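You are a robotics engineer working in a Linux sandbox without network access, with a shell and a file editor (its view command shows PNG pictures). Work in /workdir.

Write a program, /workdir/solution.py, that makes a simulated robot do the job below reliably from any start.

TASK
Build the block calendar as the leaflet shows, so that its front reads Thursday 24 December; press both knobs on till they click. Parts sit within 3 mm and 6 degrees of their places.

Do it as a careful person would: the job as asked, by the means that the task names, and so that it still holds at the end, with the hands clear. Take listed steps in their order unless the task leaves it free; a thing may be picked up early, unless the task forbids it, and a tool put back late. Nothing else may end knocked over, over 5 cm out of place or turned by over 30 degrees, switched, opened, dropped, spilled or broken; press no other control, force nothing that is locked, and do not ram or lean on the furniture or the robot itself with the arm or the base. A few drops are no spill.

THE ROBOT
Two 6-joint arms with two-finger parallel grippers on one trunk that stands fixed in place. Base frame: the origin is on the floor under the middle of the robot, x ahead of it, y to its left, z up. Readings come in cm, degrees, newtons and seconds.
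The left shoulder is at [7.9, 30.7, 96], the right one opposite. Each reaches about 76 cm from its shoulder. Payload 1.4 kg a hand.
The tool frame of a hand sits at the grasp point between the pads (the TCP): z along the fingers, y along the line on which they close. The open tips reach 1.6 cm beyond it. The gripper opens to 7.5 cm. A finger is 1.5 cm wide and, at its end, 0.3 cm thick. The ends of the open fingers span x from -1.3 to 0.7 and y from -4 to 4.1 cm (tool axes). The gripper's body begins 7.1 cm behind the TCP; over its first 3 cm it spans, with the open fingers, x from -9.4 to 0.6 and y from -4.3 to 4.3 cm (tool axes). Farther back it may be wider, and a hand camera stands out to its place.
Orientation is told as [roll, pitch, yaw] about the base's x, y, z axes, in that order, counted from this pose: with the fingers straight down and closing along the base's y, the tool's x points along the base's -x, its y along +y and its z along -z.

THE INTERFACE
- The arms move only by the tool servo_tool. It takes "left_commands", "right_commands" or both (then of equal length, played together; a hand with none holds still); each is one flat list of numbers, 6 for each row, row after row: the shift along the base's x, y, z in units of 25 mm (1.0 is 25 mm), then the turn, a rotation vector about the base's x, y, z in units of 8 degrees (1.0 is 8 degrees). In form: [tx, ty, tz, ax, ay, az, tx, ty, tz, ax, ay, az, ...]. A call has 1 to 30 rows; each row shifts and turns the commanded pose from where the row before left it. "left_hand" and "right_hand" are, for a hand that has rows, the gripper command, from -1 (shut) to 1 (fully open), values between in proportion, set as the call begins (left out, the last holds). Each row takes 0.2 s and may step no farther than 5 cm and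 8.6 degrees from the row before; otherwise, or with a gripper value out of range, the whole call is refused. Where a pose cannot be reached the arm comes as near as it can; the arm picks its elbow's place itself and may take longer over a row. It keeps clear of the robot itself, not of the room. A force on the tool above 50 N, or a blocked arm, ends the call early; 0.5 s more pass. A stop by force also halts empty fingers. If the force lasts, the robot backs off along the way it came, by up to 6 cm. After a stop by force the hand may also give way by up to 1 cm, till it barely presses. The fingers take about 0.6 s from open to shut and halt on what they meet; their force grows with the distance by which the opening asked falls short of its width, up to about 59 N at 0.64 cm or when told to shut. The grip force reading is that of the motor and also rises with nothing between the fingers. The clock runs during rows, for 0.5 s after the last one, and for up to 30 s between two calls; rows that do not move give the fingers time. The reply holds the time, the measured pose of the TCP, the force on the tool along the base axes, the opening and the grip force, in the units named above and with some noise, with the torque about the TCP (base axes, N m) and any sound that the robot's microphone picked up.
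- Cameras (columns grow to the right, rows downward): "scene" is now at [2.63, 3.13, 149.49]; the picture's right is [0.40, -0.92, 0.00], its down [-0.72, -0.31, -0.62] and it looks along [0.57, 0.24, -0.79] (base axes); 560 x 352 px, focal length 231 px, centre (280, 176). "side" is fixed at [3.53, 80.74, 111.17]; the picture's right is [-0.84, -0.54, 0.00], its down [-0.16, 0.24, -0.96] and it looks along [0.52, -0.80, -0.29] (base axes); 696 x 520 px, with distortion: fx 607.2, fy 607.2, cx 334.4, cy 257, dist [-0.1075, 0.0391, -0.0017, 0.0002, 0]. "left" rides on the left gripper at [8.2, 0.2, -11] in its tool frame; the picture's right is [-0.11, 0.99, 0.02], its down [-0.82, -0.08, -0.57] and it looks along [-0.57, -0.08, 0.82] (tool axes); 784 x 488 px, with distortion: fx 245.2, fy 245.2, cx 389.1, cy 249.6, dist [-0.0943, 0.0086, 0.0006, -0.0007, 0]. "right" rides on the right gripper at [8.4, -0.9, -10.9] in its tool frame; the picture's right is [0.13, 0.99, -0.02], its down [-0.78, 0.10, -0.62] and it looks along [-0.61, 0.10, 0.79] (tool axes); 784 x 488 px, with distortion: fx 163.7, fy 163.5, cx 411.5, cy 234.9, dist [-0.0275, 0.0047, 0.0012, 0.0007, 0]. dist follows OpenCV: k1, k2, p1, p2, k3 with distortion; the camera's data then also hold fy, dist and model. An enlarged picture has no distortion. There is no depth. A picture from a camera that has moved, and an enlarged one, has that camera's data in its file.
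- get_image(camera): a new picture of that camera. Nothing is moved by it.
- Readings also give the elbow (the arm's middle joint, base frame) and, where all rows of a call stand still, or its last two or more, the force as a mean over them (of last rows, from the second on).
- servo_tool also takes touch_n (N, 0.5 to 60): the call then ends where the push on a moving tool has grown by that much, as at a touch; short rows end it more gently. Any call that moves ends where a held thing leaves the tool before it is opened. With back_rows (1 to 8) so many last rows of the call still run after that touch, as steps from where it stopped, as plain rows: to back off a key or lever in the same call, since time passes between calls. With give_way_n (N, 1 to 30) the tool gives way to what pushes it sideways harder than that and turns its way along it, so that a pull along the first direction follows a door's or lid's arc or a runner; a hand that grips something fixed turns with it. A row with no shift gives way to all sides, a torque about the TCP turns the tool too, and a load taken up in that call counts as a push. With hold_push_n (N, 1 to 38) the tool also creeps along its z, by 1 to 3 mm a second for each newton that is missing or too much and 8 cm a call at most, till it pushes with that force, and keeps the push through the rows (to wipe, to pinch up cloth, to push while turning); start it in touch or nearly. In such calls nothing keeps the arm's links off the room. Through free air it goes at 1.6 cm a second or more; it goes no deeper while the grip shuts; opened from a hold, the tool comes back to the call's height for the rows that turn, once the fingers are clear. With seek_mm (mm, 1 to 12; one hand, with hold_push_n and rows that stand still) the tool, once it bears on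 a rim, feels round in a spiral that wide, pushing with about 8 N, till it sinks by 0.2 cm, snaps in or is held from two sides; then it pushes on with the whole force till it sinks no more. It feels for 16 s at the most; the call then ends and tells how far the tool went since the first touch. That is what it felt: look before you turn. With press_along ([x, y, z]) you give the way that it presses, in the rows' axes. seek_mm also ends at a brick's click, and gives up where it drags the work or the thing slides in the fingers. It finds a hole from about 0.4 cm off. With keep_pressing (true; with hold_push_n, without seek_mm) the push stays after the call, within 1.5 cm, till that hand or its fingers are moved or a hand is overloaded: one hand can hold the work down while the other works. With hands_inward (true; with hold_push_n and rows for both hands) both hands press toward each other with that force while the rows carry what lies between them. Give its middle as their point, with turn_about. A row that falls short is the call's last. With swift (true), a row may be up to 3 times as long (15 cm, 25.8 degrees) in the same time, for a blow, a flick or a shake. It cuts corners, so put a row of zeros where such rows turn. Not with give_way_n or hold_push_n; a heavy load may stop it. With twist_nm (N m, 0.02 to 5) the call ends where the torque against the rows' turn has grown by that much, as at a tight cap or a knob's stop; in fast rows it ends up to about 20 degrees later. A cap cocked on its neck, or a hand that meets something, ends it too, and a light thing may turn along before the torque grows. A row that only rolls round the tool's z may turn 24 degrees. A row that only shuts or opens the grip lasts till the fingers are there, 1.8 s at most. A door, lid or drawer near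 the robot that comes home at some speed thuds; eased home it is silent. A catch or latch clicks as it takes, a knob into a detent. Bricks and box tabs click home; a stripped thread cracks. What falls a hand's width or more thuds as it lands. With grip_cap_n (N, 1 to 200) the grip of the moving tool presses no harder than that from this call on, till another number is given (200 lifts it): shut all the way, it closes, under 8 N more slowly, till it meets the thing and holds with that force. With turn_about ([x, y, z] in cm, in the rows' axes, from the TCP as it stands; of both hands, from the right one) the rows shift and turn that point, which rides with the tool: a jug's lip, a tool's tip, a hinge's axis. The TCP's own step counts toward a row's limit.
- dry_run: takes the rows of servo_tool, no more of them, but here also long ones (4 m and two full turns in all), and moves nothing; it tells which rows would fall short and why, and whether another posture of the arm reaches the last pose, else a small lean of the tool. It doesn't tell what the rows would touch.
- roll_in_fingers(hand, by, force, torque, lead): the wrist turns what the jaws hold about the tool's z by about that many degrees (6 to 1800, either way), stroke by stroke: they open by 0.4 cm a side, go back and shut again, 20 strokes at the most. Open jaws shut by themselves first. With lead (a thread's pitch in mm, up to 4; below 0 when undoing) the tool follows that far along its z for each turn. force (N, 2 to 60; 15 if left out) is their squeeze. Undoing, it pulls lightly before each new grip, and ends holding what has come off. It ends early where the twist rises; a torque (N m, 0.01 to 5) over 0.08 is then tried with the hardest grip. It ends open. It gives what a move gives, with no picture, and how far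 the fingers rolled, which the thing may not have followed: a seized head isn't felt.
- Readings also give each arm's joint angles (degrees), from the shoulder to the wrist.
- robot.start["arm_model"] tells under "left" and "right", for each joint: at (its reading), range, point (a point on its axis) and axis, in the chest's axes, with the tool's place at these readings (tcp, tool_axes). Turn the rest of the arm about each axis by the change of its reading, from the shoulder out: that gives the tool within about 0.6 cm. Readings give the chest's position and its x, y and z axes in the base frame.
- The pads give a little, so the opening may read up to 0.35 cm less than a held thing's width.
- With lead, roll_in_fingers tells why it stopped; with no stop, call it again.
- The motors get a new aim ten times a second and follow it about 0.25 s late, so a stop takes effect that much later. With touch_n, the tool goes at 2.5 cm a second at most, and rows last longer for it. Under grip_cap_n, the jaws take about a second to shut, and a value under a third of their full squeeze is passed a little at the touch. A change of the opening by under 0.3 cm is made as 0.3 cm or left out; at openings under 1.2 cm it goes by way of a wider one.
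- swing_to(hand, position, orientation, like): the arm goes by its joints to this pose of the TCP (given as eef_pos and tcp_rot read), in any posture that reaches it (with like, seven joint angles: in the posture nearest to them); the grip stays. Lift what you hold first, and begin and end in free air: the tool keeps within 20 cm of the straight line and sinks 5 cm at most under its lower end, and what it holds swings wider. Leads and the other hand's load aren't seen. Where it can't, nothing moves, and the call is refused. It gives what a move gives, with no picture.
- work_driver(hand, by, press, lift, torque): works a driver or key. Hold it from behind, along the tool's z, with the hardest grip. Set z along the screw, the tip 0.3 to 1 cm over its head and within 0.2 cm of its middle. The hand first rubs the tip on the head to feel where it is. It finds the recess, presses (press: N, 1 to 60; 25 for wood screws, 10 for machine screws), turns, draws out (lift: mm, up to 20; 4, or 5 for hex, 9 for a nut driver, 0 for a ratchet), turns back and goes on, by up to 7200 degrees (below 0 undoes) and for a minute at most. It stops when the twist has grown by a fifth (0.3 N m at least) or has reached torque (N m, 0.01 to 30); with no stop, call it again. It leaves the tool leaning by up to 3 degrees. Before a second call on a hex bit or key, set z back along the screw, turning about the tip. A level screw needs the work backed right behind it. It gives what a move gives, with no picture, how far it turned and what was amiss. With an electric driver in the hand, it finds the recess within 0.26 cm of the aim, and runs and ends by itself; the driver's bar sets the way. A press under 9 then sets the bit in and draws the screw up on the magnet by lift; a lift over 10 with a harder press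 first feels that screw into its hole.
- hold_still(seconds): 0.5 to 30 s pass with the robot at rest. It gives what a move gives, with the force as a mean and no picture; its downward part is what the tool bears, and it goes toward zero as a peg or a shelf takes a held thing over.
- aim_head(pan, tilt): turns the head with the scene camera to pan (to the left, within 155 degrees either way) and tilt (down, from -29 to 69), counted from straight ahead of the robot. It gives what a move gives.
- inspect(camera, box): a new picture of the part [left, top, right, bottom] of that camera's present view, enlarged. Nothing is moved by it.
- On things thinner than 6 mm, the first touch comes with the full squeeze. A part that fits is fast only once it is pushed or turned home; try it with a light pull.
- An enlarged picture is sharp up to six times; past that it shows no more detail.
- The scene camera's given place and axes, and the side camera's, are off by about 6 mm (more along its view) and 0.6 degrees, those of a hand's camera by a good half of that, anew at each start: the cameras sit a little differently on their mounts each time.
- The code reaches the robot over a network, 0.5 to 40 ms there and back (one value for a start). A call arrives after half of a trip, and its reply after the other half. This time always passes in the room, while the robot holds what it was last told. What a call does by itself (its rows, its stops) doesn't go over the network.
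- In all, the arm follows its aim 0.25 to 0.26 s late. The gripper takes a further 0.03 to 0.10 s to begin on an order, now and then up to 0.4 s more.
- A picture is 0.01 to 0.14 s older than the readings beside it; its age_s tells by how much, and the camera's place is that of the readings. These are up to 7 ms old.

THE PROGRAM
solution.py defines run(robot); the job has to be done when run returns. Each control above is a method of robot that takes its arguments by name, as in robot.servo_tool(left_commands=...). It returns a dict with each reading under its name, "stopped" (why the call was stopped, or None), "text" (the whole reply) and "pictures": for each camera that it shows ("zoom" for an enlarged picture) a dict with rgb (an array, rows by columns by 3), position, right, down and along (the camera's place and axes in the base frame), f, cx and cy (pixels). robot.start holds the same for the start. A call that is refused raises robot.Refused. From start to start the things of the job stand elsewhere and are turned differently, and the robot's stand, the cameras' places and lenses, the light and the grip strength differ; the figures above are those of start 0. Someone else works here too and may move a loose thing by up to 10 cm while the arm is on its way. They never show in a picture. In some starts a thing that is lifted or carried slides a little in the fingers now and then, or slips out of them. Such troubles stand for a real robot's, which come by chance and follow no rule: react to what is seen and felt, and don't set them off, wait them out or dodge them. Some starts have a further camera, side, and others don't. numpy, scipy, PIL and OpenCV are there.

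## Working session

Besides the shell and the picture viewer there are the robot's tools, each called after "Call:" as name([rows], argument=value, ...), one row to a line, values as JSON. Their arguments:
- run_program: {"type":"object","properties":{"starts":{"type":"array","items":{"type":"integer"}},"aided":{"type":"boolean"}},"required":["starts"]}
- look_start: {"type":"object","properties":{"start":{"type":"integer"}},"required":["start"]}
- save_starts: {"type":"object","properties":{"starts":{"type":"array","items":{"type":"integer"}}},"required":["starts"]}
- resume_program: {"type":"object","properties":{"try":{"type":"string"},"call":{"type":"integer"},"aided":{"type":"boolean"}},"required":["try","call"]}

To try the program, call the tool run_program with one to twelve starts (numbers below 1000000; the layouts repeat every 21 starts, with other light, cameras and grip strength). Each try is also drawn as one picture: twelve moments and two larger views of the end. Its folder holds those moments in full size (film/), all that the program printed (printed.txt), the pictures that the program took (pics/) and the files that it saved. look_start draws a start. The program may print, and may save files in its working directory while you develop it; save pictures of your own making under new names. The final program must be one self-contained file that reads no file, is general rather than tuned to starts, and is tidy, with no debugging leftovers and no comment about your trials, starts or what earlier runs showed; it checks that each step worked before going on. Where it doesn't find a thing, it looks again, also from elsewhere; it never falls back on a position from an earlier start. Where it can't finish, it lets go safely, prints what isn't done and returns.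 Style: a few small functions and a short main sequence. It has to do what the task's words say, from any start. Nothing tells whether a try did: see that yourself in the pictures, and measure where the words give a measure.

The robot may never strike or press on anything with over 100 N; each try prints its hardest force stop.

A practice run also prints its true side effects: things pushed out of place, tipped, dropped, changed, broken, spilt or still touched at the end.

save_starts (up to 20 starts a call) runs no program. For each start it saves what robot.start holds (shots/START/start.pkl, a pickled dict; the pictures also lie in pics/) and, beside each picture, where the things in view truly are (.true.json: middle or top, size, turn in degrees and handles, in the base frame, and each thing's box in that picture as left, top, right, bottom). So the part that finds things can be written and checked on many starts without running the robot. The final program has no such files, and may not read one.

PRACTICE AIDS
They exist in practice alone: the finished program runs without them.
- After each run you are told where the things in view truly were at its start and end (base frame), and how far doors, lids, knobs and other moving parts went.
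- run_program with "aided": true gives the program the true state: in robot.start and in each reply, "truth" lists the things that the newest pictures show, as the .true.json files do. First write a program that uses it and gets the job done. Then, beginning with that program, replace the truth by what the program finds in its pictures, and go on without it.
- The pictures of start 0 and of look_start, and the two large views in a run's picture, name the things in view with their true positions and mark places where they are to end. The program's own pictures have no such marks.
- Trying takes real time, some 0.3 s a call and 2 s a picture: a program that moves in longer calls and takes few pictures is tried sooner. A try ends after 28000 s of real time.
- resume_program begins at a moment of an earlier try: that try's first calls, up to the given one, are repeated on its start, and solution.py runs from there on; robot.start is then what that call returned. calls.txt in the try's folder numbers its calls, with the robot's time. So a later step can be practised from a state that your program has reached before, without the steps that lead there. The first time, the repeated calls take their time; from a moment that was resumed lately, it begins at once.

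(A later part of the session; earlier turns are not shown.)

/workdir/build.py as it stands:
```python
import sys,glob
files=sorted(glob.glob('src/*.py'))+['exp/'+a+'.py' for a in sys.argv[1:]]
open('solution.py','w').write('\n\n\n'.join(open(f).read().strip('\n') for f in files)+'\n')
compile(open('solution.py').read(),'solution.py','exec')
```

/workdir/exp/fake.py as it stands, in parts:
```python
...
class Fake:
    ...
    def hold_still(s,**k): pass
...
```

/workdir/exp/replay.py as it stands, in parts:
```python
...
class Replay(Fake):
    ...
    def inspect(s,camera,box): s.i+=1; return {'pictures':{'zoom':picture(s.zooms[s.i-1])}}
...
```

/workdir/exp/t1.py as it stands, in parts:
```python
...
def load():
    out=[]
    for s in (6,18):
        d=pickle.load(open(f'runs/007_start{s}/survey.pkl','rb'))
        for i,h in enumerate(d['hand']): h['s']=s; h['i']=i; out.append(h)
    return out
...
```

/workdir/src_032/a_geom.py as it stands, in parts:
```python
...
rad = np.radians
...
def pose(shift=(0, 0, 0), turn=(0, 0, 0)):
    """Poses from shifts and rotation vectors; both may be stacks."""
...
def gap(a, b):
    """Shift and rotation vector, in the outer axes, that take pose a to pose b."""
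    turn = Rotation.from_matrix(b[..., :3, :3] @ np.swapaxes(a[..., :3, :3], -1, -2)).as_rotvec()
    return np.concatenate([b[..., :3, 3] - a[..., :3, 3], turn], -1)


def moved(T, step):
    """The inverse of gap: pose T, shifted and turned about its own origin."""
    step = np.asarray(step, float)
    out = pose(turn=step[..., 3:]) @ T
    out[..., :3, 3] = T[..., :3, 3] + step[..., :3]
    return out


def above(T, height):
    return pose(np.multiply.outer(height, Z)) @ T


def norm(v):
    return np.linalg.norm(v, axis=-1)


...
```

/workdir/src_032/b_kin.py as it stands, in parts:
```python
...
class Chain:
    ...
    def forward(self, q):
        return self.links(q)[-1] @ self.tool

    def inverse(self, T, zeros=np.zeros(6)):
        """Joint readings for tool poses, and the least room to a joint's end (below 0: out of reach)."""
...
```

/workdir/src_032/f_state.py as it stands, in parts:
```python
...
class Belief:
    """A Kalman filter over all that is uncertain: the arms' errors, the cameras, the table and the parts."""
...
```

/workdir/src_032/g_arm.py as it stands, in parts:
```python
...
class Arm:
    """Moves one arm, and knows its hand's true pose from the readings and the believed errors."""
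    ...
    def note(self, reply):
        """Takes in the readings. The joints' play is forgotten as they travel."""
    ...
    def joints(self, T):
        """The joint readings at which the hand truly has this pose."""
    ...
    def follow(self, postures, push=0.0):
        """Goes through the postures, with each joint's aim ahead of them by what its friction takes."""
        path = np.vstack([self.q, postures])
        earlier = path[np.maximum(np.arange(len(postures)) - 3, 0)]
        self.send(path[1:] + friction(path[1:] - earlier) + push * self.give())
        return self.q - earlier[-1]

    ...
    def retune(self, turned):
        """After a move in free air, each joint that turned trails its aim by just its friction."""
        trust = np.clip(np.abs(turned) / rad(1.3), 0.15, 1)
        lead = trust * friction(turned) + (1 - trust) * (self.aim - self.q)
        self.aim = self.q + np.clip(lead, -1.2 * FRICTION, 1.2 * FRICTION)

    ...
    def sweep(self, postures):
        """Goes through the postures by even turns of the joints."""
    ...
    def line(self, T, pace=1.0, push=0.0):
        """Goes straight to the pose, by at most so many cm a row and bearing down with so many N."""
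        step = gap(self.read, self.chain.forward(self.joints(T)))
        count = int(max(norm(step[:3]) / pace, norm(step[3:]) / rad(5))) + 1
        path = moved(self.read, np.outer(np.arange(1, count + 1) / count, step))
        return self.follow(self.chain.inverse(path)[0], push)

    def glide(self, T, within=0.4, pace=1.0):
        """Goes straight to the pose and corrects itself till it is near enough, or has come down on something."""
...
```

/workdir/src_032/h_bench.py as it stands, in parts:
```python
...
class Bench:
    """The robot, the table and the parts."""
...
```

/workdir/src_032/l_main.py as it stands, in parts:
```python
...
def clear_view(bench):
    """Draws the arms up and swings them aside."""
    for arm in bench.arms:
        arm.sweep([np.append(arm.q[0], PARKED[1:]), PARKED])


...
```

```bash
cd /workdir && awk '$1>=226 && $1<=248' runs/029_start10/moves.txt; grep "plan_part" runs/032_start25/log.txt | tail -4; sed -n 755,767p runs/032_start25/calls.txt | cut -c1-330; cat src/b_kin.py
```

```text
226 l 2 p [ 10.79  49.8  113.75] F [-0.3 -0.5  0.4] lead [ 0.   0.1 -0.2  0.1  0.1  0.1] w 5.53
228 l 50 p [ 38.18 -15.07  81.46] F [ 2.5 -1.6  1.1] lead [ 0.2  1.4 -2.   0.5 -1.   0.3] w 5.53
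231 l 3 p [ 38.22 -14.9   78.72] F [-1.   1.2  1. ] lead [ 0.4 -0.7  2.5 -1.9 -0.5  0.4] w 5.53
232 l 1 p [ 38.2  -15.02  78.9 ] F [10.  -7.3 -2.2] lead [ 0.3 -1.3  0.8 -0.6 -0.1  0.2] w 5.53
234 l 2 p [ 38.21 -15.16  77.89] F [-1.3  1.1  1.6] lead [ 0.2  2.  -0.5 -0.  -0.3  0.1] w 5.53
235 l 1 p [ 38.2  -15.13  77.23] F [-1.8  1.1  0.4] lead [0.1 0.5 0.2 0.1 0.4 0.5] w 5.53
237 l 1 p [ 38.39 -15.29  77.39] F [ 5.5 -4.2 -1.6] lead [ 0.1 -1.1  1.6 -0.4  0.3 -0.3] w 5.53
238 l 1 p [ 37.85 -14.83  76.54] F [-1.6  0.4  0.3] lead [ 0.1 -1.1 -0.4  0.2  0.4 -0.5] w 5.53
239 l 1 p [ 38.67 -15.51  78.48] F [-5.2  3.9  1.2] lead [ 0.1 -0.6  2.  -0.9  0.3  0. ] w 5.53
240 l 2 p [ 37.87 -14.9   76.86] F [1.1 0.5 0.5] lead [ 0.1  0.3  0.2 -0.8  0.3  0.5] w 5.53
241 l 1 p [ 38.12 -14.98  76.82] F [ 6.1 -5.3 -1.7] lead [-0.  -0.8 -1.1  0.2  0.1  0.2] w 5.53
242 l 1 p [ 38.36 -15.24  77.67] F [-4.5  3.   0.1] lead [ 0.1 -0.6  1.  -0.5 -0.4  0.1] w 5.53
243 l 1 p [ 37.75 -14.66  76.15] F [-6.6  5.   0.8] lead [ 0.1 -0.9 -1.4  0.6 -0.2  0.3] w 5.53
245 l 5 p [ 37.62 -15.03  80.64] F [-2.3  2.8 -2. ] lead [-0.1 -1.2 -0.4  1.  -0.  -0. ] w 5.53
248 l 50 p [ 10.88  49.6  114.  ] F [0.5 1.2 2.5] lead [-0.8 -0.7  2.5 -0.8 -0.   0.4] w 5.53
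> plan_part ['knob'] 1.3s at [29.47  8.   75.31] up [0.01 0.01 1.  ] right q [58. 52. 78. 41. 90. -1.] tilt 8.0 home
> plan_part ['month bar'] 1.4s at [52.94 54.49 75.25] up [-0. -1.  0.] left q [-28.  65.  51.  48.  89.  -2.] tilt 15.0 to [43.4 22.6] up [ 0.   -0.47  0.88] yaw -30.0 tilt 63.0
> plan_part ['month bar'] 0.6s at [42.99 22.19 75.23] up [-0.  0.  1.] left q [ 13.  39. 101.  32.  88. -16.] tilt 7.0 home
> plan_part ['month bar'] 0.5s at [35.04 14.91 75.17] up [ 0. -0.  1.] left q [ 28.  31. 116.  25.  90.  -2.] tilt 8.0 home
755 750.5 s servo_tool
756 750.6 s inspect
757 752.5 s servo_tool
758 752.5 s inspect
759 752.7 s inspect
760 753.8 s servo_tool
761 754.5 s servo_tool
762 755.3 s servo_tool
763 756.0 s servo_tool
764 756.9 s servo_tool
765 757.6 s servo_tool
766 758.4 s servo_tool
767 759.9 s hold_still
# ---------------------------------------------------------------- kinematics

JOINTS = [0, 1, 3, 4, 5, 6]


class Chain:
    """One arm: a turntable, three parallel hinges and a two-axis wrist."""

    def __init__(self, model, chest):
        self.rest = rad(model["at"])[JOINTS]
        self.limits = rad(model["range"])[JOINTS]
        self.points = np.array(model["point"])[JOINTS] + chest
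        self.axes = unit(np.array(model["axis"])[JOINTS])
        turn = Rotation.from_matrix(np.transpose(model["tool_axes"])).as_rotvec()
        self.tool = pose(np.add(model["tcp"], chest), turn)
        self.wrist = self.points[4] + self.axes[4] * dot(self.points[5] - self.points[4], self.axes[4])
        self.out = np.cross(self.axes[1], Z)

    def links(self, q):
        """How each link has moved from the rest posture."""
        T, links = np.eye(4), []
        for j, (point, axis) in enumerate(zip(self.points, self.axes)):
            T = T @ pose(point, (q - self.rest)[..., j, None] * axis) @ pose(-point)
            links.append(T)
        return links

    def forward(self, q):
        return self.links(q)[-1] @ self.tool

    def inverse(self, T, zeros=np.zeros(6)):
        """Joint readings for tool poses, and the least room to a joint's end (below 0: out of reach)."""
        base, shoulder, elbow, hinge = self.points[:4]
        across = self.axes[1]
        change = T @ inv(self.tool)
        R = change[..., :3, :3]
        wrist = R @ self.wrist + change[..., :3, 3] - base
        swing = angle(self.out, wrist, self.axes[0])
        back = pose(turn=-swing[..., None] * self.axes[0])[..., :3, :3]
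        R, wrist = back @ R, (back @ wrist[..., None])[..., 0] + base
        pitch = angle(self.axes[5], R @ self.axes[5], across)
        tilt = pose(turn=pitch[..., None] * across)[..., :3, :3]
        span = wrist + tilt @ (hinge - self.wrist) - shoulder
        upper, fore, length = norm(elbow - shoulder), norm(hinge - elbow), norm(span)
        bend = np.arccos(np.clip((length ** 2 - upper ** 2 - fore ** 2) / (2 * upper * fore), -1, 1))
        lift = angle(elbow - shoulder, span, across) - np.arctan2(fore * np.sin(bend), upper + fore * np.cos(bend))
        fold = bend - angle(elbow - shoulder, hinge - elbow, across)
        R = np.swapaxes(tilt, -1, -2) @ R
        yaw = angle(self.axes[5], R @ self.axes[5], self.axes[4])
        roll = angle(self.axes[4] @ R, self.axes[4], self.axes[5])
        q = self.rest - zeros + np.stack([swing, lift, fold, pitch - lift - fold, yaw, roll], -1)
        middle = self.limits.mean(1)
        q = (q - middle + np.pi) % (2 * np.pi) - np.pi + middle
        room = np.minimum(q - self.limits[:, 0], self.limits[:, 1] - q).min(-1)
        return q, np.minimum(room, bend - zeros[2] - rad(14))
```

```bash
cd /workdir && ls exp && cat exp/flip.py | head -40
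```

```text
aided.py
arm0.py
close0.py
dev.py
dry0.py
dry1.py
dry2.py
fake.py
far.py
fine0.py
flip.py
flip2.py
flips.py
fric.py
g1.py
g2.py
k1.py
k2.py
m1.py
m2.py
m3.py
map.py
models0.py
p1.py
p2.py
p3.py
p4.py
park0.py
press0.py
put_glyphs.py
r1.py
replay.py
s1.py
s2.py
s3.py
s4.py
s5.py
seatstat.py
survey0.py
t1.py
t2.py
t3.py
t4.py
def _run(robot):
    b=Bench(robot); clear_view(b); survey(b); b.remember(); p=b.parts[6]
    for U in (UPSIDE_DOWN,UPRIGHT):
        def turn(b):
            for i in range(6):
                if p.T is None or not i: locate(b,p)
                T=p.T; p.T=T@U; m=plan_part(b,p,p.kind.homes[0]); p.T=T
                if m is None: drag(b,p); continue
                if m.release is None or (p.pose@U)[2,2]>.9: return
                m=m._replace(grip=U@m.grip,release=m.release@inv(U),rest=m.rest@inv(U))
                pick(b,p,m); put_down(b,m.arm,m.release,m.rest); b.remember()
        print('turned',persist(b,turn),p.T is not None and p.pose[2,:3])
```

```bash
cd /workdir && cat > exp/settle.py <<'EOF'
def _run(robot):
    b=Bench(robot); clear_view(b); a=b.arms[0]
    rng=np.random.default_rng(0)
    for q in ([44,60,34,62,38,-82],[60,45,60,60,88,-16]):
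        a.sweep([rad(np.array(q)*[-1,1,1,1,1,1]*[0,1,1,1,1,1]-[0,35,0,0,0,0])]); a.sweep([rad(np.array(q)*[0,1,1,1,1,1]-[0,12,0,0,0,0])])
        for i in range(8):
            T=pose(rng.normal(size=3)*(.2,.2,.6))@a.pose
            turned=a.line(T); p=a.pose; out=[f"miss {gap(T,p)[:3]} lead {np.degrees(a.aim-a.q).round(1)}"]
            for k in range(4):
                r=robot.hold_still(seconds=.5); a.note(r); out.append(str(gap(T,a.pose)[:3]))
            print('  ',*out, np.degrees(a.aim-a.q).round(1)); a.retune(turned)
    print('  ', list(robot.inspect(camera='left',box=[0,0,100,100]).keys()))
EOF
python3 build.py dev settle
```

```text
(no output)
```

Call:
run_program(starts=[10], aided=true)

```text
start 10: the program ran to its end; ended at 108 s after 93 calls; force stops 0; side effects: none; picture: runs/033_start10/film.png
truly, at the start (base frame, cm): calendar plinth middle [38.1, 9.1, 75.3], turned 136.0 degrees; red number cube middle [37.4, -15.6, 76.0], turned -39.0 degrees; green number cube middle [33.0, -8.8, 76.0], turned -175.0 degrees; weekday bar middle [39.4, 20.6, 75.0], turned -19.0 degrees; month bar middle [30.7, -27.5, 75.0], turned -100.0 degrees; side post middle [49.4, -1.8, 77.7], turned 165.0 degrees; side post middle [43.9, 25.9, 77.7], turned -88.0 degrees; top rail middle [49.3, -12.9, 74.8], turned -66.0 degrees; red knob middle [35.7, -33.1, 74.9], turned -63.0 degrees; red knob middle [31.3, -18.4, 74.9], turned 7.0 degrees; post holder middle [54.0, 15.2, 76.5], turned -88.0 degrees
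truly, at the end (base frame, cm): calendar plinth middle [38.1, 9.1, 75.3], turned 136.0 degrees; red number cube middle [37.4, -15.6, 76.0], turned -39.0 degrees; green number cube middle [33.0, -8.8, 76.0], turned -175.0 degrees; weekday bar middle [39.4, 20.6, 75.0], turned -19.0 degrees; month bar middle [30.7, -27.5, 75.0], turned -100.0 degrees; side post middle [49.4, -1.8, 77.7], turned 165.0 degrees; side post middle [43.9, 25.9, 77.7], turned -88.0 degrees; top rail middle [49.3, -12.9, 74.8], turned -66.0 degrees; red knob middle [35.7, -33.1, 74.9], turned -63.0 degrees; red knob middle [31.3, -18.4, 74.9], turned 7.0 degrees; post holder middle [54.0, 15.2, 76.5], turned -88.0 degrees; pack of blue card middle [84.7, 28.5, 75.0], turned 116.0 degrees
1x real time 51
```

```bash
cd /workdir && cat runs/033_start10/log.txt | cut -c1-700
```

```text
   miss [0.04 0.06 0.35] lead [ 0.1  0.9 -0.1  0.5  0.1  0.2] [0.05 0.05 0.4 ] [0.05 0.05 0.4 ] [0.05 0.05 0.4 ] [0.05 0.05 0.4 ] [ 0.1  1.1 -0.4  0.7  0.   0. ]
   miss [-0.06 -0.01 -0.03] lead [ 0.2  1.1 -1.1  0.7  0.3  0.4] [-0.06 -0.01 -0.02] [-0.06 -0.01 -0.02] [-0.06 -0.01 -0.02] [-0.06 -0.01 -0.02] [ 0.2  1.5 -1.8  1.2  0.2  0.3]
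   miss [0.06 0.1  0.53] lead [-0.2  0.2  1.7 -1.4 -0.4 -0.4] [0.06 0.02 0.48] [0.06 0.02 0.48] [0.06 0.02 0.48] [0.06 0.02 0.48] [-0.3  0.1  1.9 -1.6 -0.4 -0.4]
   miss [ 0.02 -0.1  -0.67] lead [ 0.1 -1.6  0.8 -0.9  0.3  0.2] [ 0.03 -0.1  -0.69] [ 0.03 -0.1  -0.69] [ 0.03 -0.1  -0.69] [ 0.03 -0.1  -0.69] [ 0.1 -1.6  0.8 -0.8  0.3  0.2]
   miss [-0.07  0.02  0.02] lead [ 0.1 -1.   1.  -1.   0.1  0.2] [-0.1   0.01 -0.1 ] [-0.1   0.01 -0.1 ] [-0.1   0.01 -0.1 ] [-0.1   0.01 -0.1 ] [ 0.1 -0.5 -0.2 -0.2  0.   0. ]
   miss [-0.03 -0.03  0.03] lead [ 0.2 -1.   0.9 -0.9  0.3  0.5] [-0.03 -0.03 -0.  ] [-0.03 -0.03 -0.  ] [-0.03 -0.03 -0.  ] [-0.03 -0.03 -0.  ] [ 0.2 -0.9  0.7 -0.8  0.3  0.5]
   miss [-0.08  0.1   0.34] lead [-0.2  1.1 -0.3  0.2 -0.5 -0.4] [-0.08  0.12  0.33] [-0.08  0.12  0.33] [-0.08  0.12  0.33] [-0.08  0.12  0.33] [-0.1  1.1 -0.3  0.2 -0.4 -0.4]
   miss [ 0.05 -0.14  0.16] lead [ 0.1  1.3 -1.4  1.5  0.2  0.3] [ 0.05 -0.13  0.16] [ 0.05 -0.13  0.16] [ 0.05 -0.13  0.16] [ 0.05 -0.13  0.16] [ 0.1  1.3 -1.4  1.5  0.3  0.3]
   miss [-0.15 -0.02 -0.08] lead [-0.1  0.8  0.2 -0.6 -0.1 -0.1] [-0.16 -0.01 -0.07] [-0.16 -0.01 -0.07] [-0.16 -0.01 -0.07] [-0.16 -0.01 -0.07] [-0.1  0.9  0.2 -0.6 -0.1 -0.1]
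   miss [-0.07 -0.06 -0.45] lead [ 0.1 -1.2  0.2  0.1  0.2  0.3] [-0.07 -0.09 -0.47] [-0.07 -0.09 -0.47] [-0.07 -0.09 -0.47] [-0.07 -0.09 -0.47] [ 0.1 -1.1  0.1  0.2  0.2  0.3]
   miss [ 0.15  0.   -0.12] lead [ 0.1 -1.4  1.2 -0.8  0.   0.1] [ 0.15  0.   -0.13] [ 0.15  0.   -0.13] [ 0.15  0.   -0.13] [ 0.15  0.   -0.13] [ 0.1 -1.4  1.2 -0.8  0.1  0.2]
   miss [-0.01 -0.05 -0.01] lead [-0.2  1.2 -1.3  1.2 -0.2 -0.2] [-0.01 -0.01 -0.02] [-0.01 -0.01 -0.02] [-0.01 -0.01 -0.02] [-0.01 -0.01 -0.02] [-0.1  1.2 -1.3  1.2 -0.1 -0.2]
   miss [ 0.03  0.04 -0.12] lead [ 0.1 -0.7 -0.5  0.5  0.   0.1] [ 0.04  0.04 -0.11] [ 0.04  0.04 -0.11] [ 0.04  0.04 -0.11] [ 0.04  0.04 -0.11] [ 0.1 -0.8 -0.4  0.5  0.   0.1]
   miss [ 0.11 -0.02  0.39] lead [ 0.2  1.3 -0.5  0.9  0.3  0.1] [ 0.13 -0.11  0.38] [ 0.13 -0.11  0.38] [ 0.12 -0.11  0.38] [ 0.12 -0.11  0.38] [ 0.1  1.3 -0.6  0.9  0.2  0.2]
   miss [-0.16  0.01 -0.12] lead [-0.2  1.1 -1.1  0.6 -0.2 -0.5] [-0.16  0.04 -0.12] [-0.16  0.04 -0.12] [-0.16  0.04 -0.12] [-0.16  0.04 -0.12] [-0.2  1.1 -1.2  0.6 -0.3 -0.5]
   miss [0.06 0.07 0.28] lead [-0.2  0.6  0.5 -0.1 -0.4 -0.3] [0.06 0.07 0.29] [0.06 0.07 0.29] [0.06 0.07 0.29] [0.06 0.07 0.29] [-0.2  0.6  0.5 -0.1 -0.4 -0.3]
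   ['stopped', 'text', '3.33 times; it has an f, cx and cy of its own', 'truth', 'pictures']
real time 51
```

```bash
cd /workdir && cat > solution.py <<'EOF'
def run(robot):
    r=robot.start
    for i in range(5):
        print(r['left_eef_pos'], r['left_joint angles'], r['left_ft_force']); r=robot.hold_still(seconds=.5)
EOF
```

```text
(no output)
```

Call:
resume_program(try="032_start25", call=763, aided=true)

```text
start 25: the program ran to its end; ended at 761 s after 5 calls; force stops 0; side effects: cal month is still touched; picture: runs/034_start25/film.png
truly, at the start (base frame, cm): 
truly, at the end (base frame, cm): calendar plinth middle [32.8, -8.6, 75.6], turned -135.0 degrees; red number cube middle [35.2, -8.1, 78.6], turned -135.0 degrees; green number cube middle [32.2, -11.1, 78.6], turned -135.0 degrees; weekday bar middle [30.9, -6.8, 75.7], turned -135.0 degrees; month bar middle [33.9, -10.0, 84.1], turned -135.0 degrees; side post middle [30.0, -13.3, 79.4], turned -135.0 degrees; side post middle [37.5, -5.9, 79.4], turned -135.0 degrees; top rail middle [33.7, -9.6, 81.8], turned -135.0 degrees; red knob middle [37.5, -5.9, 83.3], turned 20.0 degrees; red knob middle [30.0, -13.3, 83.3], turned 28.0 degrees; spray bottle middle [67.4, -13.4, 87.8], turned -98.0 degrees
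[33.71, -9.67, 86.26] [57.4, 53.2, 0.0, 53.0, 70.9, 82.4, -74.0] [2.7, -2.8, 0.1]
[33.71, -9.66, 86.24] [57.4, 53.2, 0.0, 53.0, 71.0, 82.4, -74.0] [1.5, -2.2, -0.3]
[33.71, -9.66, 86.24] [57.4, 53.2, 0.0, 53.0, 71.0, 82.4, -74.0] [1.7, -2.0, -0.2]
[33.71, -9.66, 86.24] [57.4, 53.2, 0.0, 53.0, 71.0, 82.4, -74.0] [1.9, -1.2, 0.3]
[33.71, -9.66, 86.24] [57.4, 53.2, 0.0, 53.0, 71.0, 82.4, -74.0] [2.2, -1.8, 0.6]
```

```bash
cd /workdir && cat > exp/settle.py <<'EOF'
def _run(robot):
    s=pickle.load(open('/workdir/shots/4/start.pkl','rb')); st=dict(s); st.update({k:v for k,v in robot.start.items() if k.startswith(('left','right','chest'))}); robot.start=st
    a=Arm(robot,Belief(),'left'); rng=np.random.default_rng(0); rec=[]
    a.glide(above(a.pose,3),1); T0=a.pose
    for i in range(70):
        T=pose(rng.normal(size=3)*(.15,.15,.3))@T0 if i%3==0 else T
        q0,aim0=a.q.copy(),a.aim.copy(); goal=a.joints(T)
        turned=a.line(T); rec.append((q0,a.aim-aim0,a.q.copy(),goal)); 
        print('  ',gap(T,a.pose)[:3],'want',np.degrees(goal-q0).round(1),'daim',np.degrees(a.aim-aim0).round(1),'err',np.degrees(a.q-goal).round(1)); a.retune(turned)
    pickle.dump(rec,open('rec.pkl','wb'))
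EOF
python3 build.py dev settle
```

```text
(no output)
```

Call:
resume_program(try="032_start25", call=763, aided=true)

```text
start 25: the program ran to its end; ended at 810 s after 71 calls; force stops 0; side effects: cal month is still touched; picture: runs/035_start25/film.png
truly, at the start (base frame, cm): 
truly, at the end (base frame, cm): calendar plinth middle [32.8, -8.6, 75.6], turned -135.0 degrees; red number cube middle [35.2, -8.1, 78.6], turned -135.0 degrees; green number cube middle [32.2, -11.1, 78.6], turned -135.0 degrees; weekday bar middle [30.9, -6.8, 75.7], turned -135.0 degrees; month bar middle [33.7, -9.7, 87.0], turned -135.0 degrees; side post middle [30.0, -13.3, 79.4], turned -135.0 degrees; side post middle [37.5, -5.9, 79.4], turned -135.0 degrees; top rail middle [33.7, -9.6, 81.8], turned -135.0 degrees; red knob middle [37.5, -5.9, 83.3], turned 20.0 degrees; red knob middle [30.0, -13.3, 83.3], turned 28.0 degrees; spray bottle middle [67.4, -13.4, 87.8], turned -98.0 degrees
1x real time 39
```

```bash
cd /workdir && head -42 runs/035_start25/log.txt | tr -s ' ' | cut -c1-200
```

```text
 [-0.02 0.05 0.02] want [-0. 0.2 -0.8 0.6 -0. -0. ] daim [-0.1 0.2 -0.7 0.6 -0.1 -0. ] err [-0. -0.2 0.4 -0.1 -0. -0.1]
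 [ 0.06 -0.08 0.26] want [ 0. 0.2 -0.4 0.1 0. 0.1] daim [ 0. 0.2 -0.2 -0.1 0. 0.3] err [-0. -0.2 -0.2 0. 0. -0. ]
 [-0.03 0.09 -0.05] want [ 0. 0.2 0.2 -0. -0. 0. ] daim [-0. 0.1 1. -0.4 -0. -0.1] err [-0. -0.2 0.5 -0.2 -0. -0.1]
 [ 0.08 -0.12 0.25] want [ 0.1 0.4 -0.7 0.2 0. 0.1] daim [ 0.2 0.4 -1.3 0.4 0.1 0.2] err [ 0. 0.4 -1.2 0.7 0.1 -0.1]
 [ 0. -0.04 -0.16] want [-0. -0.4 1.2 -0.7 -0.1 0.1] daim [-0.2 -1.8 2.2 -1.3 -0.3 -0. ] err [-0. 0.4 -0.4 0.1 -0.2 -0.1]
 [-0.19 0.24 -0.61] want [ 0. -0.4 0.4 -0.1 0.2 0.1] daim [ 0.1 -0.2 0.3 0. 0.6 0. ] err [ 0. 0.2 1.1 -0.3 -0.1 -0.1]
 [-0.05 -0.02 -0.16] want [-0.3 -0.6 0.4 -0.7 0. -0.2] daim [-0.6 -0.5 0.5 -1. -0.2 -0.7] err [ 0. 0.2 -0.1 -0. -0.1 0.1]
 [-0.1 -0.05 -0.14] want [-0. -0.2 0.1 0. 0.1 -0.1] daim [ 0.3 -0. -0.2 0.4 0.3 0.1] err [ 0.1 0.3 -0.2 0.1 -0. 0.2]
 [-0.05 -0.01 -0.16] want [-0.1 -0.3 0.2 -0.1 0. -0.2] daim [-0.2 -0.2 0.3 -0.3 -0.2 -0.2] err [ 0. 0.2 -0.1 0. -0. 0.1]
 [ 0.17 -0.09 0.36] want [ 0.5 -0.2 -0.4 0.4 0.1 0.4] daim [ 1. -0.1 -1.3 1.1 0.1 1.2] err [-0.1 0. -0.9 0.4 -0.1 -0.1]
 [ 0.02 0.13 -0.27] want [ 0.1 -0. 0.9 -0.4 0.1 0.1] daim [ 0. 0.4 1.9 -1.2 0.1 -0.2] err [-0.1 -0.5 1.5 -1. -0.1 -0.1]
 [-0.09 -0.06 0.51] want [ 0.1 0.5 -1.5 1. 0.1 0.1] daim [ 0. 1.5 -2.5 1.9 0.1 0.1] err [ 0.1 -0.4 -0.4 0.5 -0. 0.1]
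 [-0. -0.03 -0.17] want [-0. -0.3 2.5 -1.9 0. 0.1] daim [-0.1 -2. 3.5 -2.9 -0.2 -0. ] err [ 0. 0.2 0. -0.1 -0. -0.1]
 [-0.1 0.14 -0.11] want [-0. -0.2 -0. 0.1 0. 0.1] daim [-0. -0.1 -0.4 0.8 0.1 0.1] err [ 0. -0. 0.3 0.1 -0. 0.1]
 [ 0.21 -0.26 0.01] want [-0. 0. -0.3 -0.1 0. -0.1] daim [ 0. 0.7 -0.7 -0.6 -0.1 -0.6] err [-0.1 0. -0.1 -0.7 -0.1 0. ]
 [-0.12 0.17 0.11] want [-0.1 0.7 -1.9 2. 0.1 -0.2] daim [-0.4 1.5 -2. 2.6 0.3 -0.3] err [-0. -0.5 0.6 0. -0.1 0.1]
 [ 0.03 -0.3 0.38] want [ 0. 0.5 -0.6 -0. 0.1 -0.1] daim [ 0.2 0.3 -0.6 -0.7 -0.1 0.2] err [ 0.2 -0. -0.8 0.2 0.1 0.1]
 [ 0.08 -0.09 0.3 ] want [-0.2 0. 0.8 -0.2 -0.1 -0.1] daim [-0.3 -0.8 1.8 -0.3 -0.5 -0.1] err [-0. 0. -0.8 0.4 -0. 0.1]
 [-0.3 0.21 -0.52] want [-0.3 -0.4 1.4 -0.6 -0. -0.4] daim [-0.3 -1.2 1.3 -0.5 0.2 -0.6] err [ 0.2 0.1 1. -0.1 0.1 -0. ]
 [-0.1 0.16 -0.24] want [-0.2 -0.1 -1. 0.1 -0.1 0. ] daim [-0.1 0.2 -1.9 0.8 -0.4 0.4] err [-0.1 0.1 0.3 0.1 -0.3 0. ]
 [ 0.07 -0.13 0.11] want [ 0.1 -0.1 -0.3 -0.1 0.3 -0. ] daim [ 0.4 -0.1 -0.2 -0.6 0.9 -0.1] err [ 0.1 -0.1 -0.1 -0.2 0.1 -0.1]
 [-0.08 0.1 0.46] want [-0. 1.3 -2.5 1.6 -0.1 0.1] daim [-0.2 2.6 -2.6 2.2 -0.7 0.4] err [ 0. -1.1 1. -0.3 0. 0.1]
 [-0.09 0.04 -0.11] want [-0. 1.1 -1. 0.3 -0. -0.1] daim [ 0. 0.9 -0.9 0.2 0.2 -0.5] err [ 0.1 -0. 0.3 -0. 0. -0. ]
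 [ 0.13 -0.04 0.11] want [-0.1 0. -0.3 0. -0. 0. ] daim [-0.1 -0.8 -0.1 -0.4 -0.1 0.3] err [-0.1 0.1 -0.5 0.1 -0. 0. ]
 [-0.11 0.03 -0.43] want [ 0.1 -0.8 2.4 -1.4 0. -0. ] daim [ 0.3 -1.6 3.2 -1.9 0.3 -0.2] err [ 0.1 0.3 0.5 -0.3 -0. -0.1]
 [ 0.13 -0.09 0.27] want [-0.1 -0.3 -0.5 0.3 0. 0.1] daim [-0.3 -0.1 -1.4 1.2 -0.1 0.3] err [-0.1 0.2 -0.9 0.5 -0. 0.1]
 [-0.1 -0.14 0.08] want [ 0.1 -0.2 0.9 -0.5 0. -0.1] daim [ 0.3 -0. 1.9 -1.2 0. -0.3] err [ 0.2 0.1 -0.4 0.2 0. 0. ]
 [-0.22 0.47 -0.51] want [ 0.1 -0.4 0.2 0.2 -0. 0.3] daim [ 0.3 -0.4 0.1 1.1 -0.1 0.8] err [-0.1 0.3 0.7 0.5 0. 0.1]
 [ 0.18 -0.09 -0.18] want [ 0.1 -0.3 -0.7 -0.5 -0. -0.1] daim [-0. -0.1 -1.4 -1.1 0. -0.7] err [-0.1 0.3 -0.1 -0.4 -0. -0. ]
 [-0.06 0.23 -0.11] want [ 0.1 -0.3 0.1 0.4 0. 0. ] daim [ 0.1 -0.2 1. 1.1 0.2 0.3] err [-0.1 0.1 0.1 0.4 -0.1 0. ]
 [ 0.1 -0.01 -0.11] want [ 0.1 -0.3 0.6 -0.9 0.1 -0. ] daim [-0. -0.2 0.7 -1.6 0.1 -0.1] err [-0.1 0.2 -0.2 -0.1 0. 0. ]
 [ 0.02 0.03 -0.14] want [ 0.1 -0.2 0.2 0.1 -0. -0. ] daim [ 0. -0.1 0. 0.6 -0.2 0. ] err [-0.1 0.2 -0.1 0.1 -0.1 0. ]
 [ 0.08 -0.08 -0. ] want [ 0.1 -0.2 0.1 -0.1 0.1 -0. ] daim [-0. -0.2 0. -0.4 0.2 -0. ] err [-0. 0.3 -0.5 0.1 0. -0. ]
 [-0.09 0.01 -0.04] want [-0.2 0.1 -0.5 0.6 -0. -0.3] daim [-0.6 1.2 -1.4 1.3 -0.3 -0.6] err [ 0.1 -0. 0.2 -0. 0.1 -0. ]
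 [ 0.14 -0.24 0.44] want [-0.1 0. -0.2 0. -0.1 0. ] daim [ 0. -0.1 0.1 -0.5 -0.1 0.4] err [-0. -0.2 -0.6 -0. -0.2 -0. ]
 [-0.15 0.23 -0.21] want [0. 0.2 0.6 0. 0.2 0. ] daim [0.3 0.7 1.3 0.1 0.6 0. ] err [ 0.1 -0. 0.5 0.2 0.2 -0.1]
 [-0. -0.03 -0.11] want [ 0.1 -0.2 -0.5 -0.1 -0.2 0.3] daim [ 0.3 -1.6 -1.3 -0.3 -0.8 0.6] err [-0. 0. 0.2 -0.2 -0.1 -0.2]
 [ 0.07 0.09 -0.21] want [ 0. -0. -0.2 0.2 0.1 0.2] daim [-0.2 0.5 -0. 0.7 0.7 0.1] err [-0.1 -0. 0.5 -0.4 -0. 0.1]
 [-0.03 0.03 -0.16] want [ 0.1 0. -0.5 0.4 0. -0.1] daim [ 0.2 0.2 -0.4 0.3 -0.2 -0.5] err [-0. 0.1 0.2 -0.1 -0.1 -0. ]
 [ 0.11 -0.05 0.49] want [-0.2 1.4 -3.4 1.8 0. -0.2] daim [-0.6 2.1 -3.2 1.8 0.1 -0.4] err [-0.1 -0.7 0.1 -0.2 -0. 0. ]
 [-0.08 -0.1 0.31] want [ 0.1 0.7 -0.1 0.2 0. -0. ] daim [ 0.4 0.5 0.2 0.1 -0.1 0.2] err [ 0.2 -0.5 0.2 -0.1 0. 0.1]
 [0.08 0.01 0.19] want [-0.2 0.5 -0.2 0.1 -0. -0.1] daim [-0.4 0.3 -0.2 -0.1 -0.1 -0.2] err [-0.1 -0.3 0.2 -0.2 -0. -0. ]
```

```bash
cd /workdir && cat > exp/settle.py <<'EOF'
def _run(robot):
    global FRICTION
    s=pickle.load(open('/workdir/shots/4/start.pkl','rb')); st=dict(s); st.update({k:v for k,v in robot.start.items() if k.startswith(('left','right','chest'))}); robot.start=st
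    a=Arm(robot,Belief(),'left'); F0=FRICTION.copy()
    a.glide(above(a.pose,3),1); T0=a.pose
    def line(T,n):
        step = gap(a.read, a.chain.forward(a.joints(T)))
        return a.follow(a.chain.inverse(moved(a.read, np.outer(np.arange(1, n + 1) / n, step)))[0])
    for name,f,n,g in (('base',1,1,1),('j3 half',(1,1,.5,.7,1,1),1,1),('3 rows',1,3,1),('gain .7',1,1,.7),('j3 half gain .7 ',(1,1,.5,.7,1,1),1,.7),('j2+ j3 half 3 rows',(1,1.2,.5,.7,1,1),3,1)):
        FRICTION=F0*f; rng=np.random.default_rng(0); m=[]
        for i in range(60):
            T=pose(rng.normal(size=3)*(.15,.15,.3))@T0 if i%4==0 else T
            turned=line(moved(a.pose,gap(a.pose,T)*(g if i%4 else 1)),n); m.append(gap(T,a.pose)[:3]); a.retune(turned)
        m=np.array(m).reshape(-1,4,3); print('  ',name,'xy',np.sqrt((m[...,:2]**2).sum(-1).mean(0)),'z',np.sqrt((m[...,2]**2).mean(0)),'share<.15',(norm(m*(1,1,.6))<.15).mean().round(2))
EOF
python3 build.py dev settle
```

```text
(no output)
```

Call:
resume_program(try="032_start25", call=763, aided=true)

```text
start 25: the program ran to its end; ended at 1071 s after 361 calls; force stops 0; side effects: cal month is still touched; picture: runs/036_start25/film.png
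truly, at the start (base frame, cm): 
truly, at the end (base frame, cm): calendar plinth middle [32.8, -8.6, 75.6], turned -135.0 degrees; red number cube middle [35.2, -8.1, 78.6], turned -135.0 degrees; green number cube middle [32.2, -11.1, 78.6], turned -135.0 degrees; weekday bar middle [30.9, -6.8, 75.7], turned -135.0 degrees; month bar middle [33.9, -10.1, 87.3], turned -135.0 degrees; side post middle [30.0, -13.3, 79.4], turned -135.0 degrees; side post middle [37.5, -5.9, 79.4], turned -135.0 degrees; top rail middle [33.7, -9.6, 81.8], turned -135.0 degrees; red knob middle [37.5, -5.9, 83.3], turned 20.0 degrees; red knob middle [30.0, -13.3, 83.3], turned 28.0 degrees; spray bottle middle [67.4, -13.4, 87.8], turned -98.0 degrees
1x real time 226
```

```bash
cd /workdir && cat runs/036_start25/log.txt
```

```text
   base xy [0.16 0.15 0.12 0.16] z [0.31 0.28 0.23 0.23] share<.15 0.43
   j3 half xy [0.16 0.13 0.12 0.16] z [0.29 0.22 0.2  0.26] share<.15 0.38
   3 rows xy [0.16 0.18 0.12 0.13] z [0.34 0.31 0.26 0.24] share<.15 0.37
   gain .7 xy [0.15 0.16 0.14 0.1 ] z [0.29 0.25 0.26 0.15] share<.15 0.42
   j3 half gain .7  xy [0.12 0.13 0.12 0.12] z [0.23 0.18 0.16 0.17] share<.15 0.53
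   j2+ j3 half 3 rows xy [0.13 0.12 0.14 0.14] z [0.24 0.21 0.21 0.19] share<.15 0.48
real time 226
```

```bash
cd /workdir && cat > exp/settle.py <<'EOF'
def _run(robot):
    global FRICTION
    b=Bench(robot); clear_view(b); F0=FRICTION.copy()
    for a,q in zip(b.arms,([-40,20,100,40,90,0],[-40,40,60,60,90,0])):
      FRICTION=F0; a.sweep([rad(np.array(q)-[0,12,0,0,0,0])]); T0=a.pose
      for name,f,g in (('base',1,1),('gain .7',1,.7),('j3 .7 gain .7 ',(1,1,.7,.85,1,1),.7),('j3 .5 gain .7 ',(1,1,.5,.7,1,1),.7)):
        FRICTION=F0*f; rng=np.random.default_rng(0); m=[]
        for i in range(48):
            T=pose(rng.normal(size=3)*(.15,.15,.3))@T0 if i%4==0 else T
            turned=a.line(moved(a.pose,gap(a.pose,T)*(g if i%4 else 1))); m.append(gap(T,a.pose)[:3]); a.retune(turned)
        m=np.array(m).reshape(-1,4,3); print('  ',a.name,f'{name:16s}','xy',np.sqrt((m[...,:2]**2).sum(-1).mean(0)),'z',np.sqrt((m[...,2]**2).mean(0)),'share<.15',(norm(m*(1,1,.6))<.15).mean().round(2))
EOF
python3 build.py dev settle
```

```text
(no output)
```

Call:
run_program(starts=[10,31,52], aided=true)

```text
start 10: the program ran to its end; ended at 314 s after 393 calls; force stops 0; side effects: none; picture: runs/037_start10/film.png
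truly, at the start (base frame, cm): calendar plinth middle [38.1, 9.1, 75.3], turned 136.0 degrees; red number cube middle [37.4, -15.6, 76.0], turned -39.0 degrees; green number cube middle [33.0, -8.8, 76.0], turned -175.0 degrees; weekday bar middle [39.4, 20.6, 75.0], turned -19.0 degrees; month bar middle [30.7, -27.5, 75.0], turned -100.0 degrees; side post middle [49.4, -1.8, 77.7], turned 165.0 degrees; side post middle [43.9, 25.9, 77.7], turned -88.0 degrees; top rail middle [49.3, -12.9, 74.8], turned -66.0 degrees; red knob middle [35.7, -33.1, 74.9], turned -63.0 degrees; red knob middle [31.3, -18.4, 74.9], turned 7.0 degrees; post holder middle [54.0, 15.2, 76.5], turned -88.0 degrees
truly, at the end (base frame, cm): calendar plinth middle [38.1, 9.1, 75.3], turned 136.0 degrees; red number cube middle [37.4, -15.6, 76.0], turned -39.0 degrees; green number cube middle [33.0, -8.8, 76.0], turned -175.0 degrees; weekday bar middle [39.4, 20.6, 75.0], turned -19.0 degrees; month bar middle [30.7, -27.5, 75.0], turned -100.0 degrees; side post middle [49.4, -1.8, 77.7], turned 165.0 degrees; side post middle [43.9, 25.9, 77.7], turned -88.0 degrees; top rail middle [49.3, -12.9, 74.8], turned -66.0 degrees; red knob middle [35.7, -33.1, 74.9], turned -63.0 degrees; red knob middle [31.3, -18.4, 74.9], turned 7.0 degrees; pack of green card middle [69.5, -57.1, 75.0], turned -96.0 degrees
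1x real time 155

start 31: the program ran to its end; ended at 311 s after 393 calls; force stops 0; side effects: none; picture: runs/037_start31/film.png
truly, at the start (base frame, cm): calendar plinth middle [38.1, 9.1, 75.3], turned 136.0 degrees; red number cube middle [37.4, -15.6, 76.0], turned -39.0 degrees; green number cube middle [33.0, -8.8, 76.0], turned -175.0 degrees; weekday bar middle [39.4, 20.6, 75.0], turned -19.0 degrees; month bar middle [30.7, -27.5, 75.0], turned -100.0 degrees; side post middle [49.4, -1.8, 77.7], turned 165.0 degrees; side post middle [43.9, 25.9, 77.7], turned -88.0 degrees; top rail middle [49.3, -12.9, 74.8], turned -66.0 degrees; red knob middle [35.7, -33.1, 74.9], turned -63.0 degrees; red knob middle [31.3, -18.4, 74.9], turned 7.0 degrees; post holder middle [54.0, 15.2, 76.5], turned -88.0 degrees; leaflet middle [73.6, -16.2, 87.4], turned -99.0 degrees
truly, at the end (base frame, cm): calendar plinth middle [38.1, 9.1, 75.3], turned 136.0 degrees; red number cube middle [37.4, -15.6, 76.0], turned -39.0 degrees; green number cube middle [33.0, -8.8, 76.0], turned -175.0 degrees; weekday bar middle [39.4, 20.6, 75.0], turned -19.0 degrees; month bar middle [30.7, -27.5, 75.0], turned -100.0 degrees; side post middle [49.4, -1.8, 77.7], turned 165.0 degrees; side post middle [43.9, 25.9, 77.7], turned -88.0 degrees; top rail middle [49.3, -12.9, 74.8], turned -66.0 degrees; red knob middle [35.7, -33.1, 74.9], turned -63.0 degrees; red knob middle [31.3, -18.4, 74.9], turned 7.0 degrees; pack of green card middle [69.5, -57.1, 75.0], turned -96.0 degrees
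1x real time 154

start 52: the program ran to its end; ended at 307 s after 393 calls; force stops 0; side effects: none; picture: runs/037_start52/film.png
truly, at the start (base frame, cm): calendar plinth middle [38.1, 9.1, 75.3], turned 136.0 degrees; red number cube middle [37.4, -15.6, 76.0], turned -39.0 degrees; green number cube middle [33.0, -8.8, 76.0], turned -175.0 degrees; weekday bar middle [39.4, 20.6, 75.0], turned -19.0 degrees; month bar middle [30.7, -27.5, 75.0], turned -100.0 degrees; side post middle [49.4, -1.8, 77.7], turned 165.0 degrees; side post middle [43.9, 25.9, 77.7], turned -88.0 degrees; top rail middle [49.3, -12.9, 74.8], turned -66.0 degrees; red knob middle [35.7, -33.1, 74.9], turned -63.0 degrees; red knob middle [31.3, -18.4, 74.9], turned 7.0 degrees; post holder middle [54.0, 15.2, 76.5], turned -88.0 degrees; leaflet middle [73.6, -16.2, 87.4], turned -99.0 degrees
truly, at the end (base frame, cm): calendar plinth middle [38.1, 9.1, 75.3], turned 136.0 degrees; red number cube middle [37.4, -15.6, 76.0], turned -39.0 degrees; green number cube middle [33.0, -8.8, 76.0], turned -175.0 degrees; weekday bar middle [39.4, 20.6, 75.0], turned -19.0 degrees; month bar middle [30.7, -27.5, 75.0], turned -100.0 degrees; side post middle [49.4, -1.8, 77.7], turned 165.0 degrees; side post middle [43.9, 25.9, 77.7], turned -88.0 degrees; top rail middle [49.3, -12.9, 74.8], turned -66.0 degrees; red knob middle [35.7, -33.1, 74.9], turned -63.0 degrees; red knob middle [31.3, -18.4, 74.9], turned 7.0 degrees; pack of green card middle [69.5, -57.1, 75.0], turned -96.0 degrees
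1x real time 152
```

```bash
cd /workdir && cat runs/037_start*/log.txt
```

```text
   left base             xy [0.09 0.09 0.08 0.11] z [0.14 0.09 0.12 0.08] share<.15 0.83
   left gain .7          xy [0.09 0.09 0.07 0.07] z [0.1  0.09 0.08 0.08] share<.15 0.96
   left j3 .7 gain .7    xy [0.14 0.1  0.1  0.08] z [0.18 0.11 0.09 0.1 ] share<.15 0.77
   left j3 .5 gain .7    xy [0.15 0.11 0.1  0.08] z [0.27 0.15 0.16 0.12] share<.15 0.62
   right base             xy [0.13 0.14 0.11 0.13] z [0.24 0.18 0.23 0.16] share<.15 0.56
   right gain .7          xy [0.11 0.11 0.09 0.09] z [0.16 0.2  0.17 0.2 ] share<.15 0.67
   right j3 .7 gain .7    xy [0.13 0.16 0.09 0.08] z [0.17 0.17 0.12 0.13] share<.15 0.71
   right j3 .5 gain .7    xy [0.14 0.13 0.09 0.09] z [0.23 0.18 0.21 0.15] share<.15 0.62
real time 155
   left base             xy [0.13 0.12 0.07 0.07] z [0.14 0.09 0.07 0.07] share<.15 0.79
   left gain .7          xy [0.11 0.08 0.07 0.05] z [0.14 0.09 0.09 0.07] share<.15 0.88
   left j3 .7 gain .7    xy [0.13 0.09 0.08 0.07] z [0.19 0.09 0.09 0.09] share<.15 0.81
   left j3 .5 gain .7    xy [0.11 0.13 0.12 0.11] z [0.16 0.15 0.15 0.12] share<.15 0.71
   right base             xy [0.12 0.1  0.1  0.08] z [0.16 0.07 0.18 0.09] share<.15 0.81
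   right gain .7          xy [0.12 0.09 0.1  0.07] z [0.13 0.16 0.14 0.09] share<.15 0.75
   right j3 .7 gain .7    xy [0.12 0.1  0.08 0.1 ] z [0.19 0.19 0.18 0.12] share<.15 0.75
   right j3 .5 gain .7    xy [0.12 0.11 0.1  0.1 ] z [0.12 0.13 0.09 0.09] share<.15 0.73
real time 154
   left base             xy [0.09 0.11 0.06 0.07] z [0.15 0.08 0.09 0.07] share<.15 0.88
   left gain .7          xy [0.11 0.1  0.07 0.09] z [0.19 0.12 0.12 0.14] share<.15 0.81
   left j3 .7 gain .7    xy [0.14 0.1  0.09 0.07] z [0.26 0.13 0.15 0.1 ] share<.15 0.67
   left j3 .5 gain .7    xy [0.16 0.1  0.08 0.08] z [0.17 0.1  0.09 0.09] share<.15 0.77
   right base             xy [0.11 0.12 0.09 0.1 ] z [0.14 0.11 0.09 0.11] share<.15 0.75
   right gain .7          xy [0.11 0.08 0.08 0.06] z [0.18 0.19 0.13 0.12] share<.15 0.77
   right j3 .7 gain .7    xy [0.1  0.1  0.06 0.06] z [0.16 0.15 0.12 0.07] share<.15 0.81
   right j3 .5 gain .7    xy [0.15 0.12 0.1  0.1 ] z [0.14 0.13 0.2  0.17] share<.15 0.65
real time 152
```

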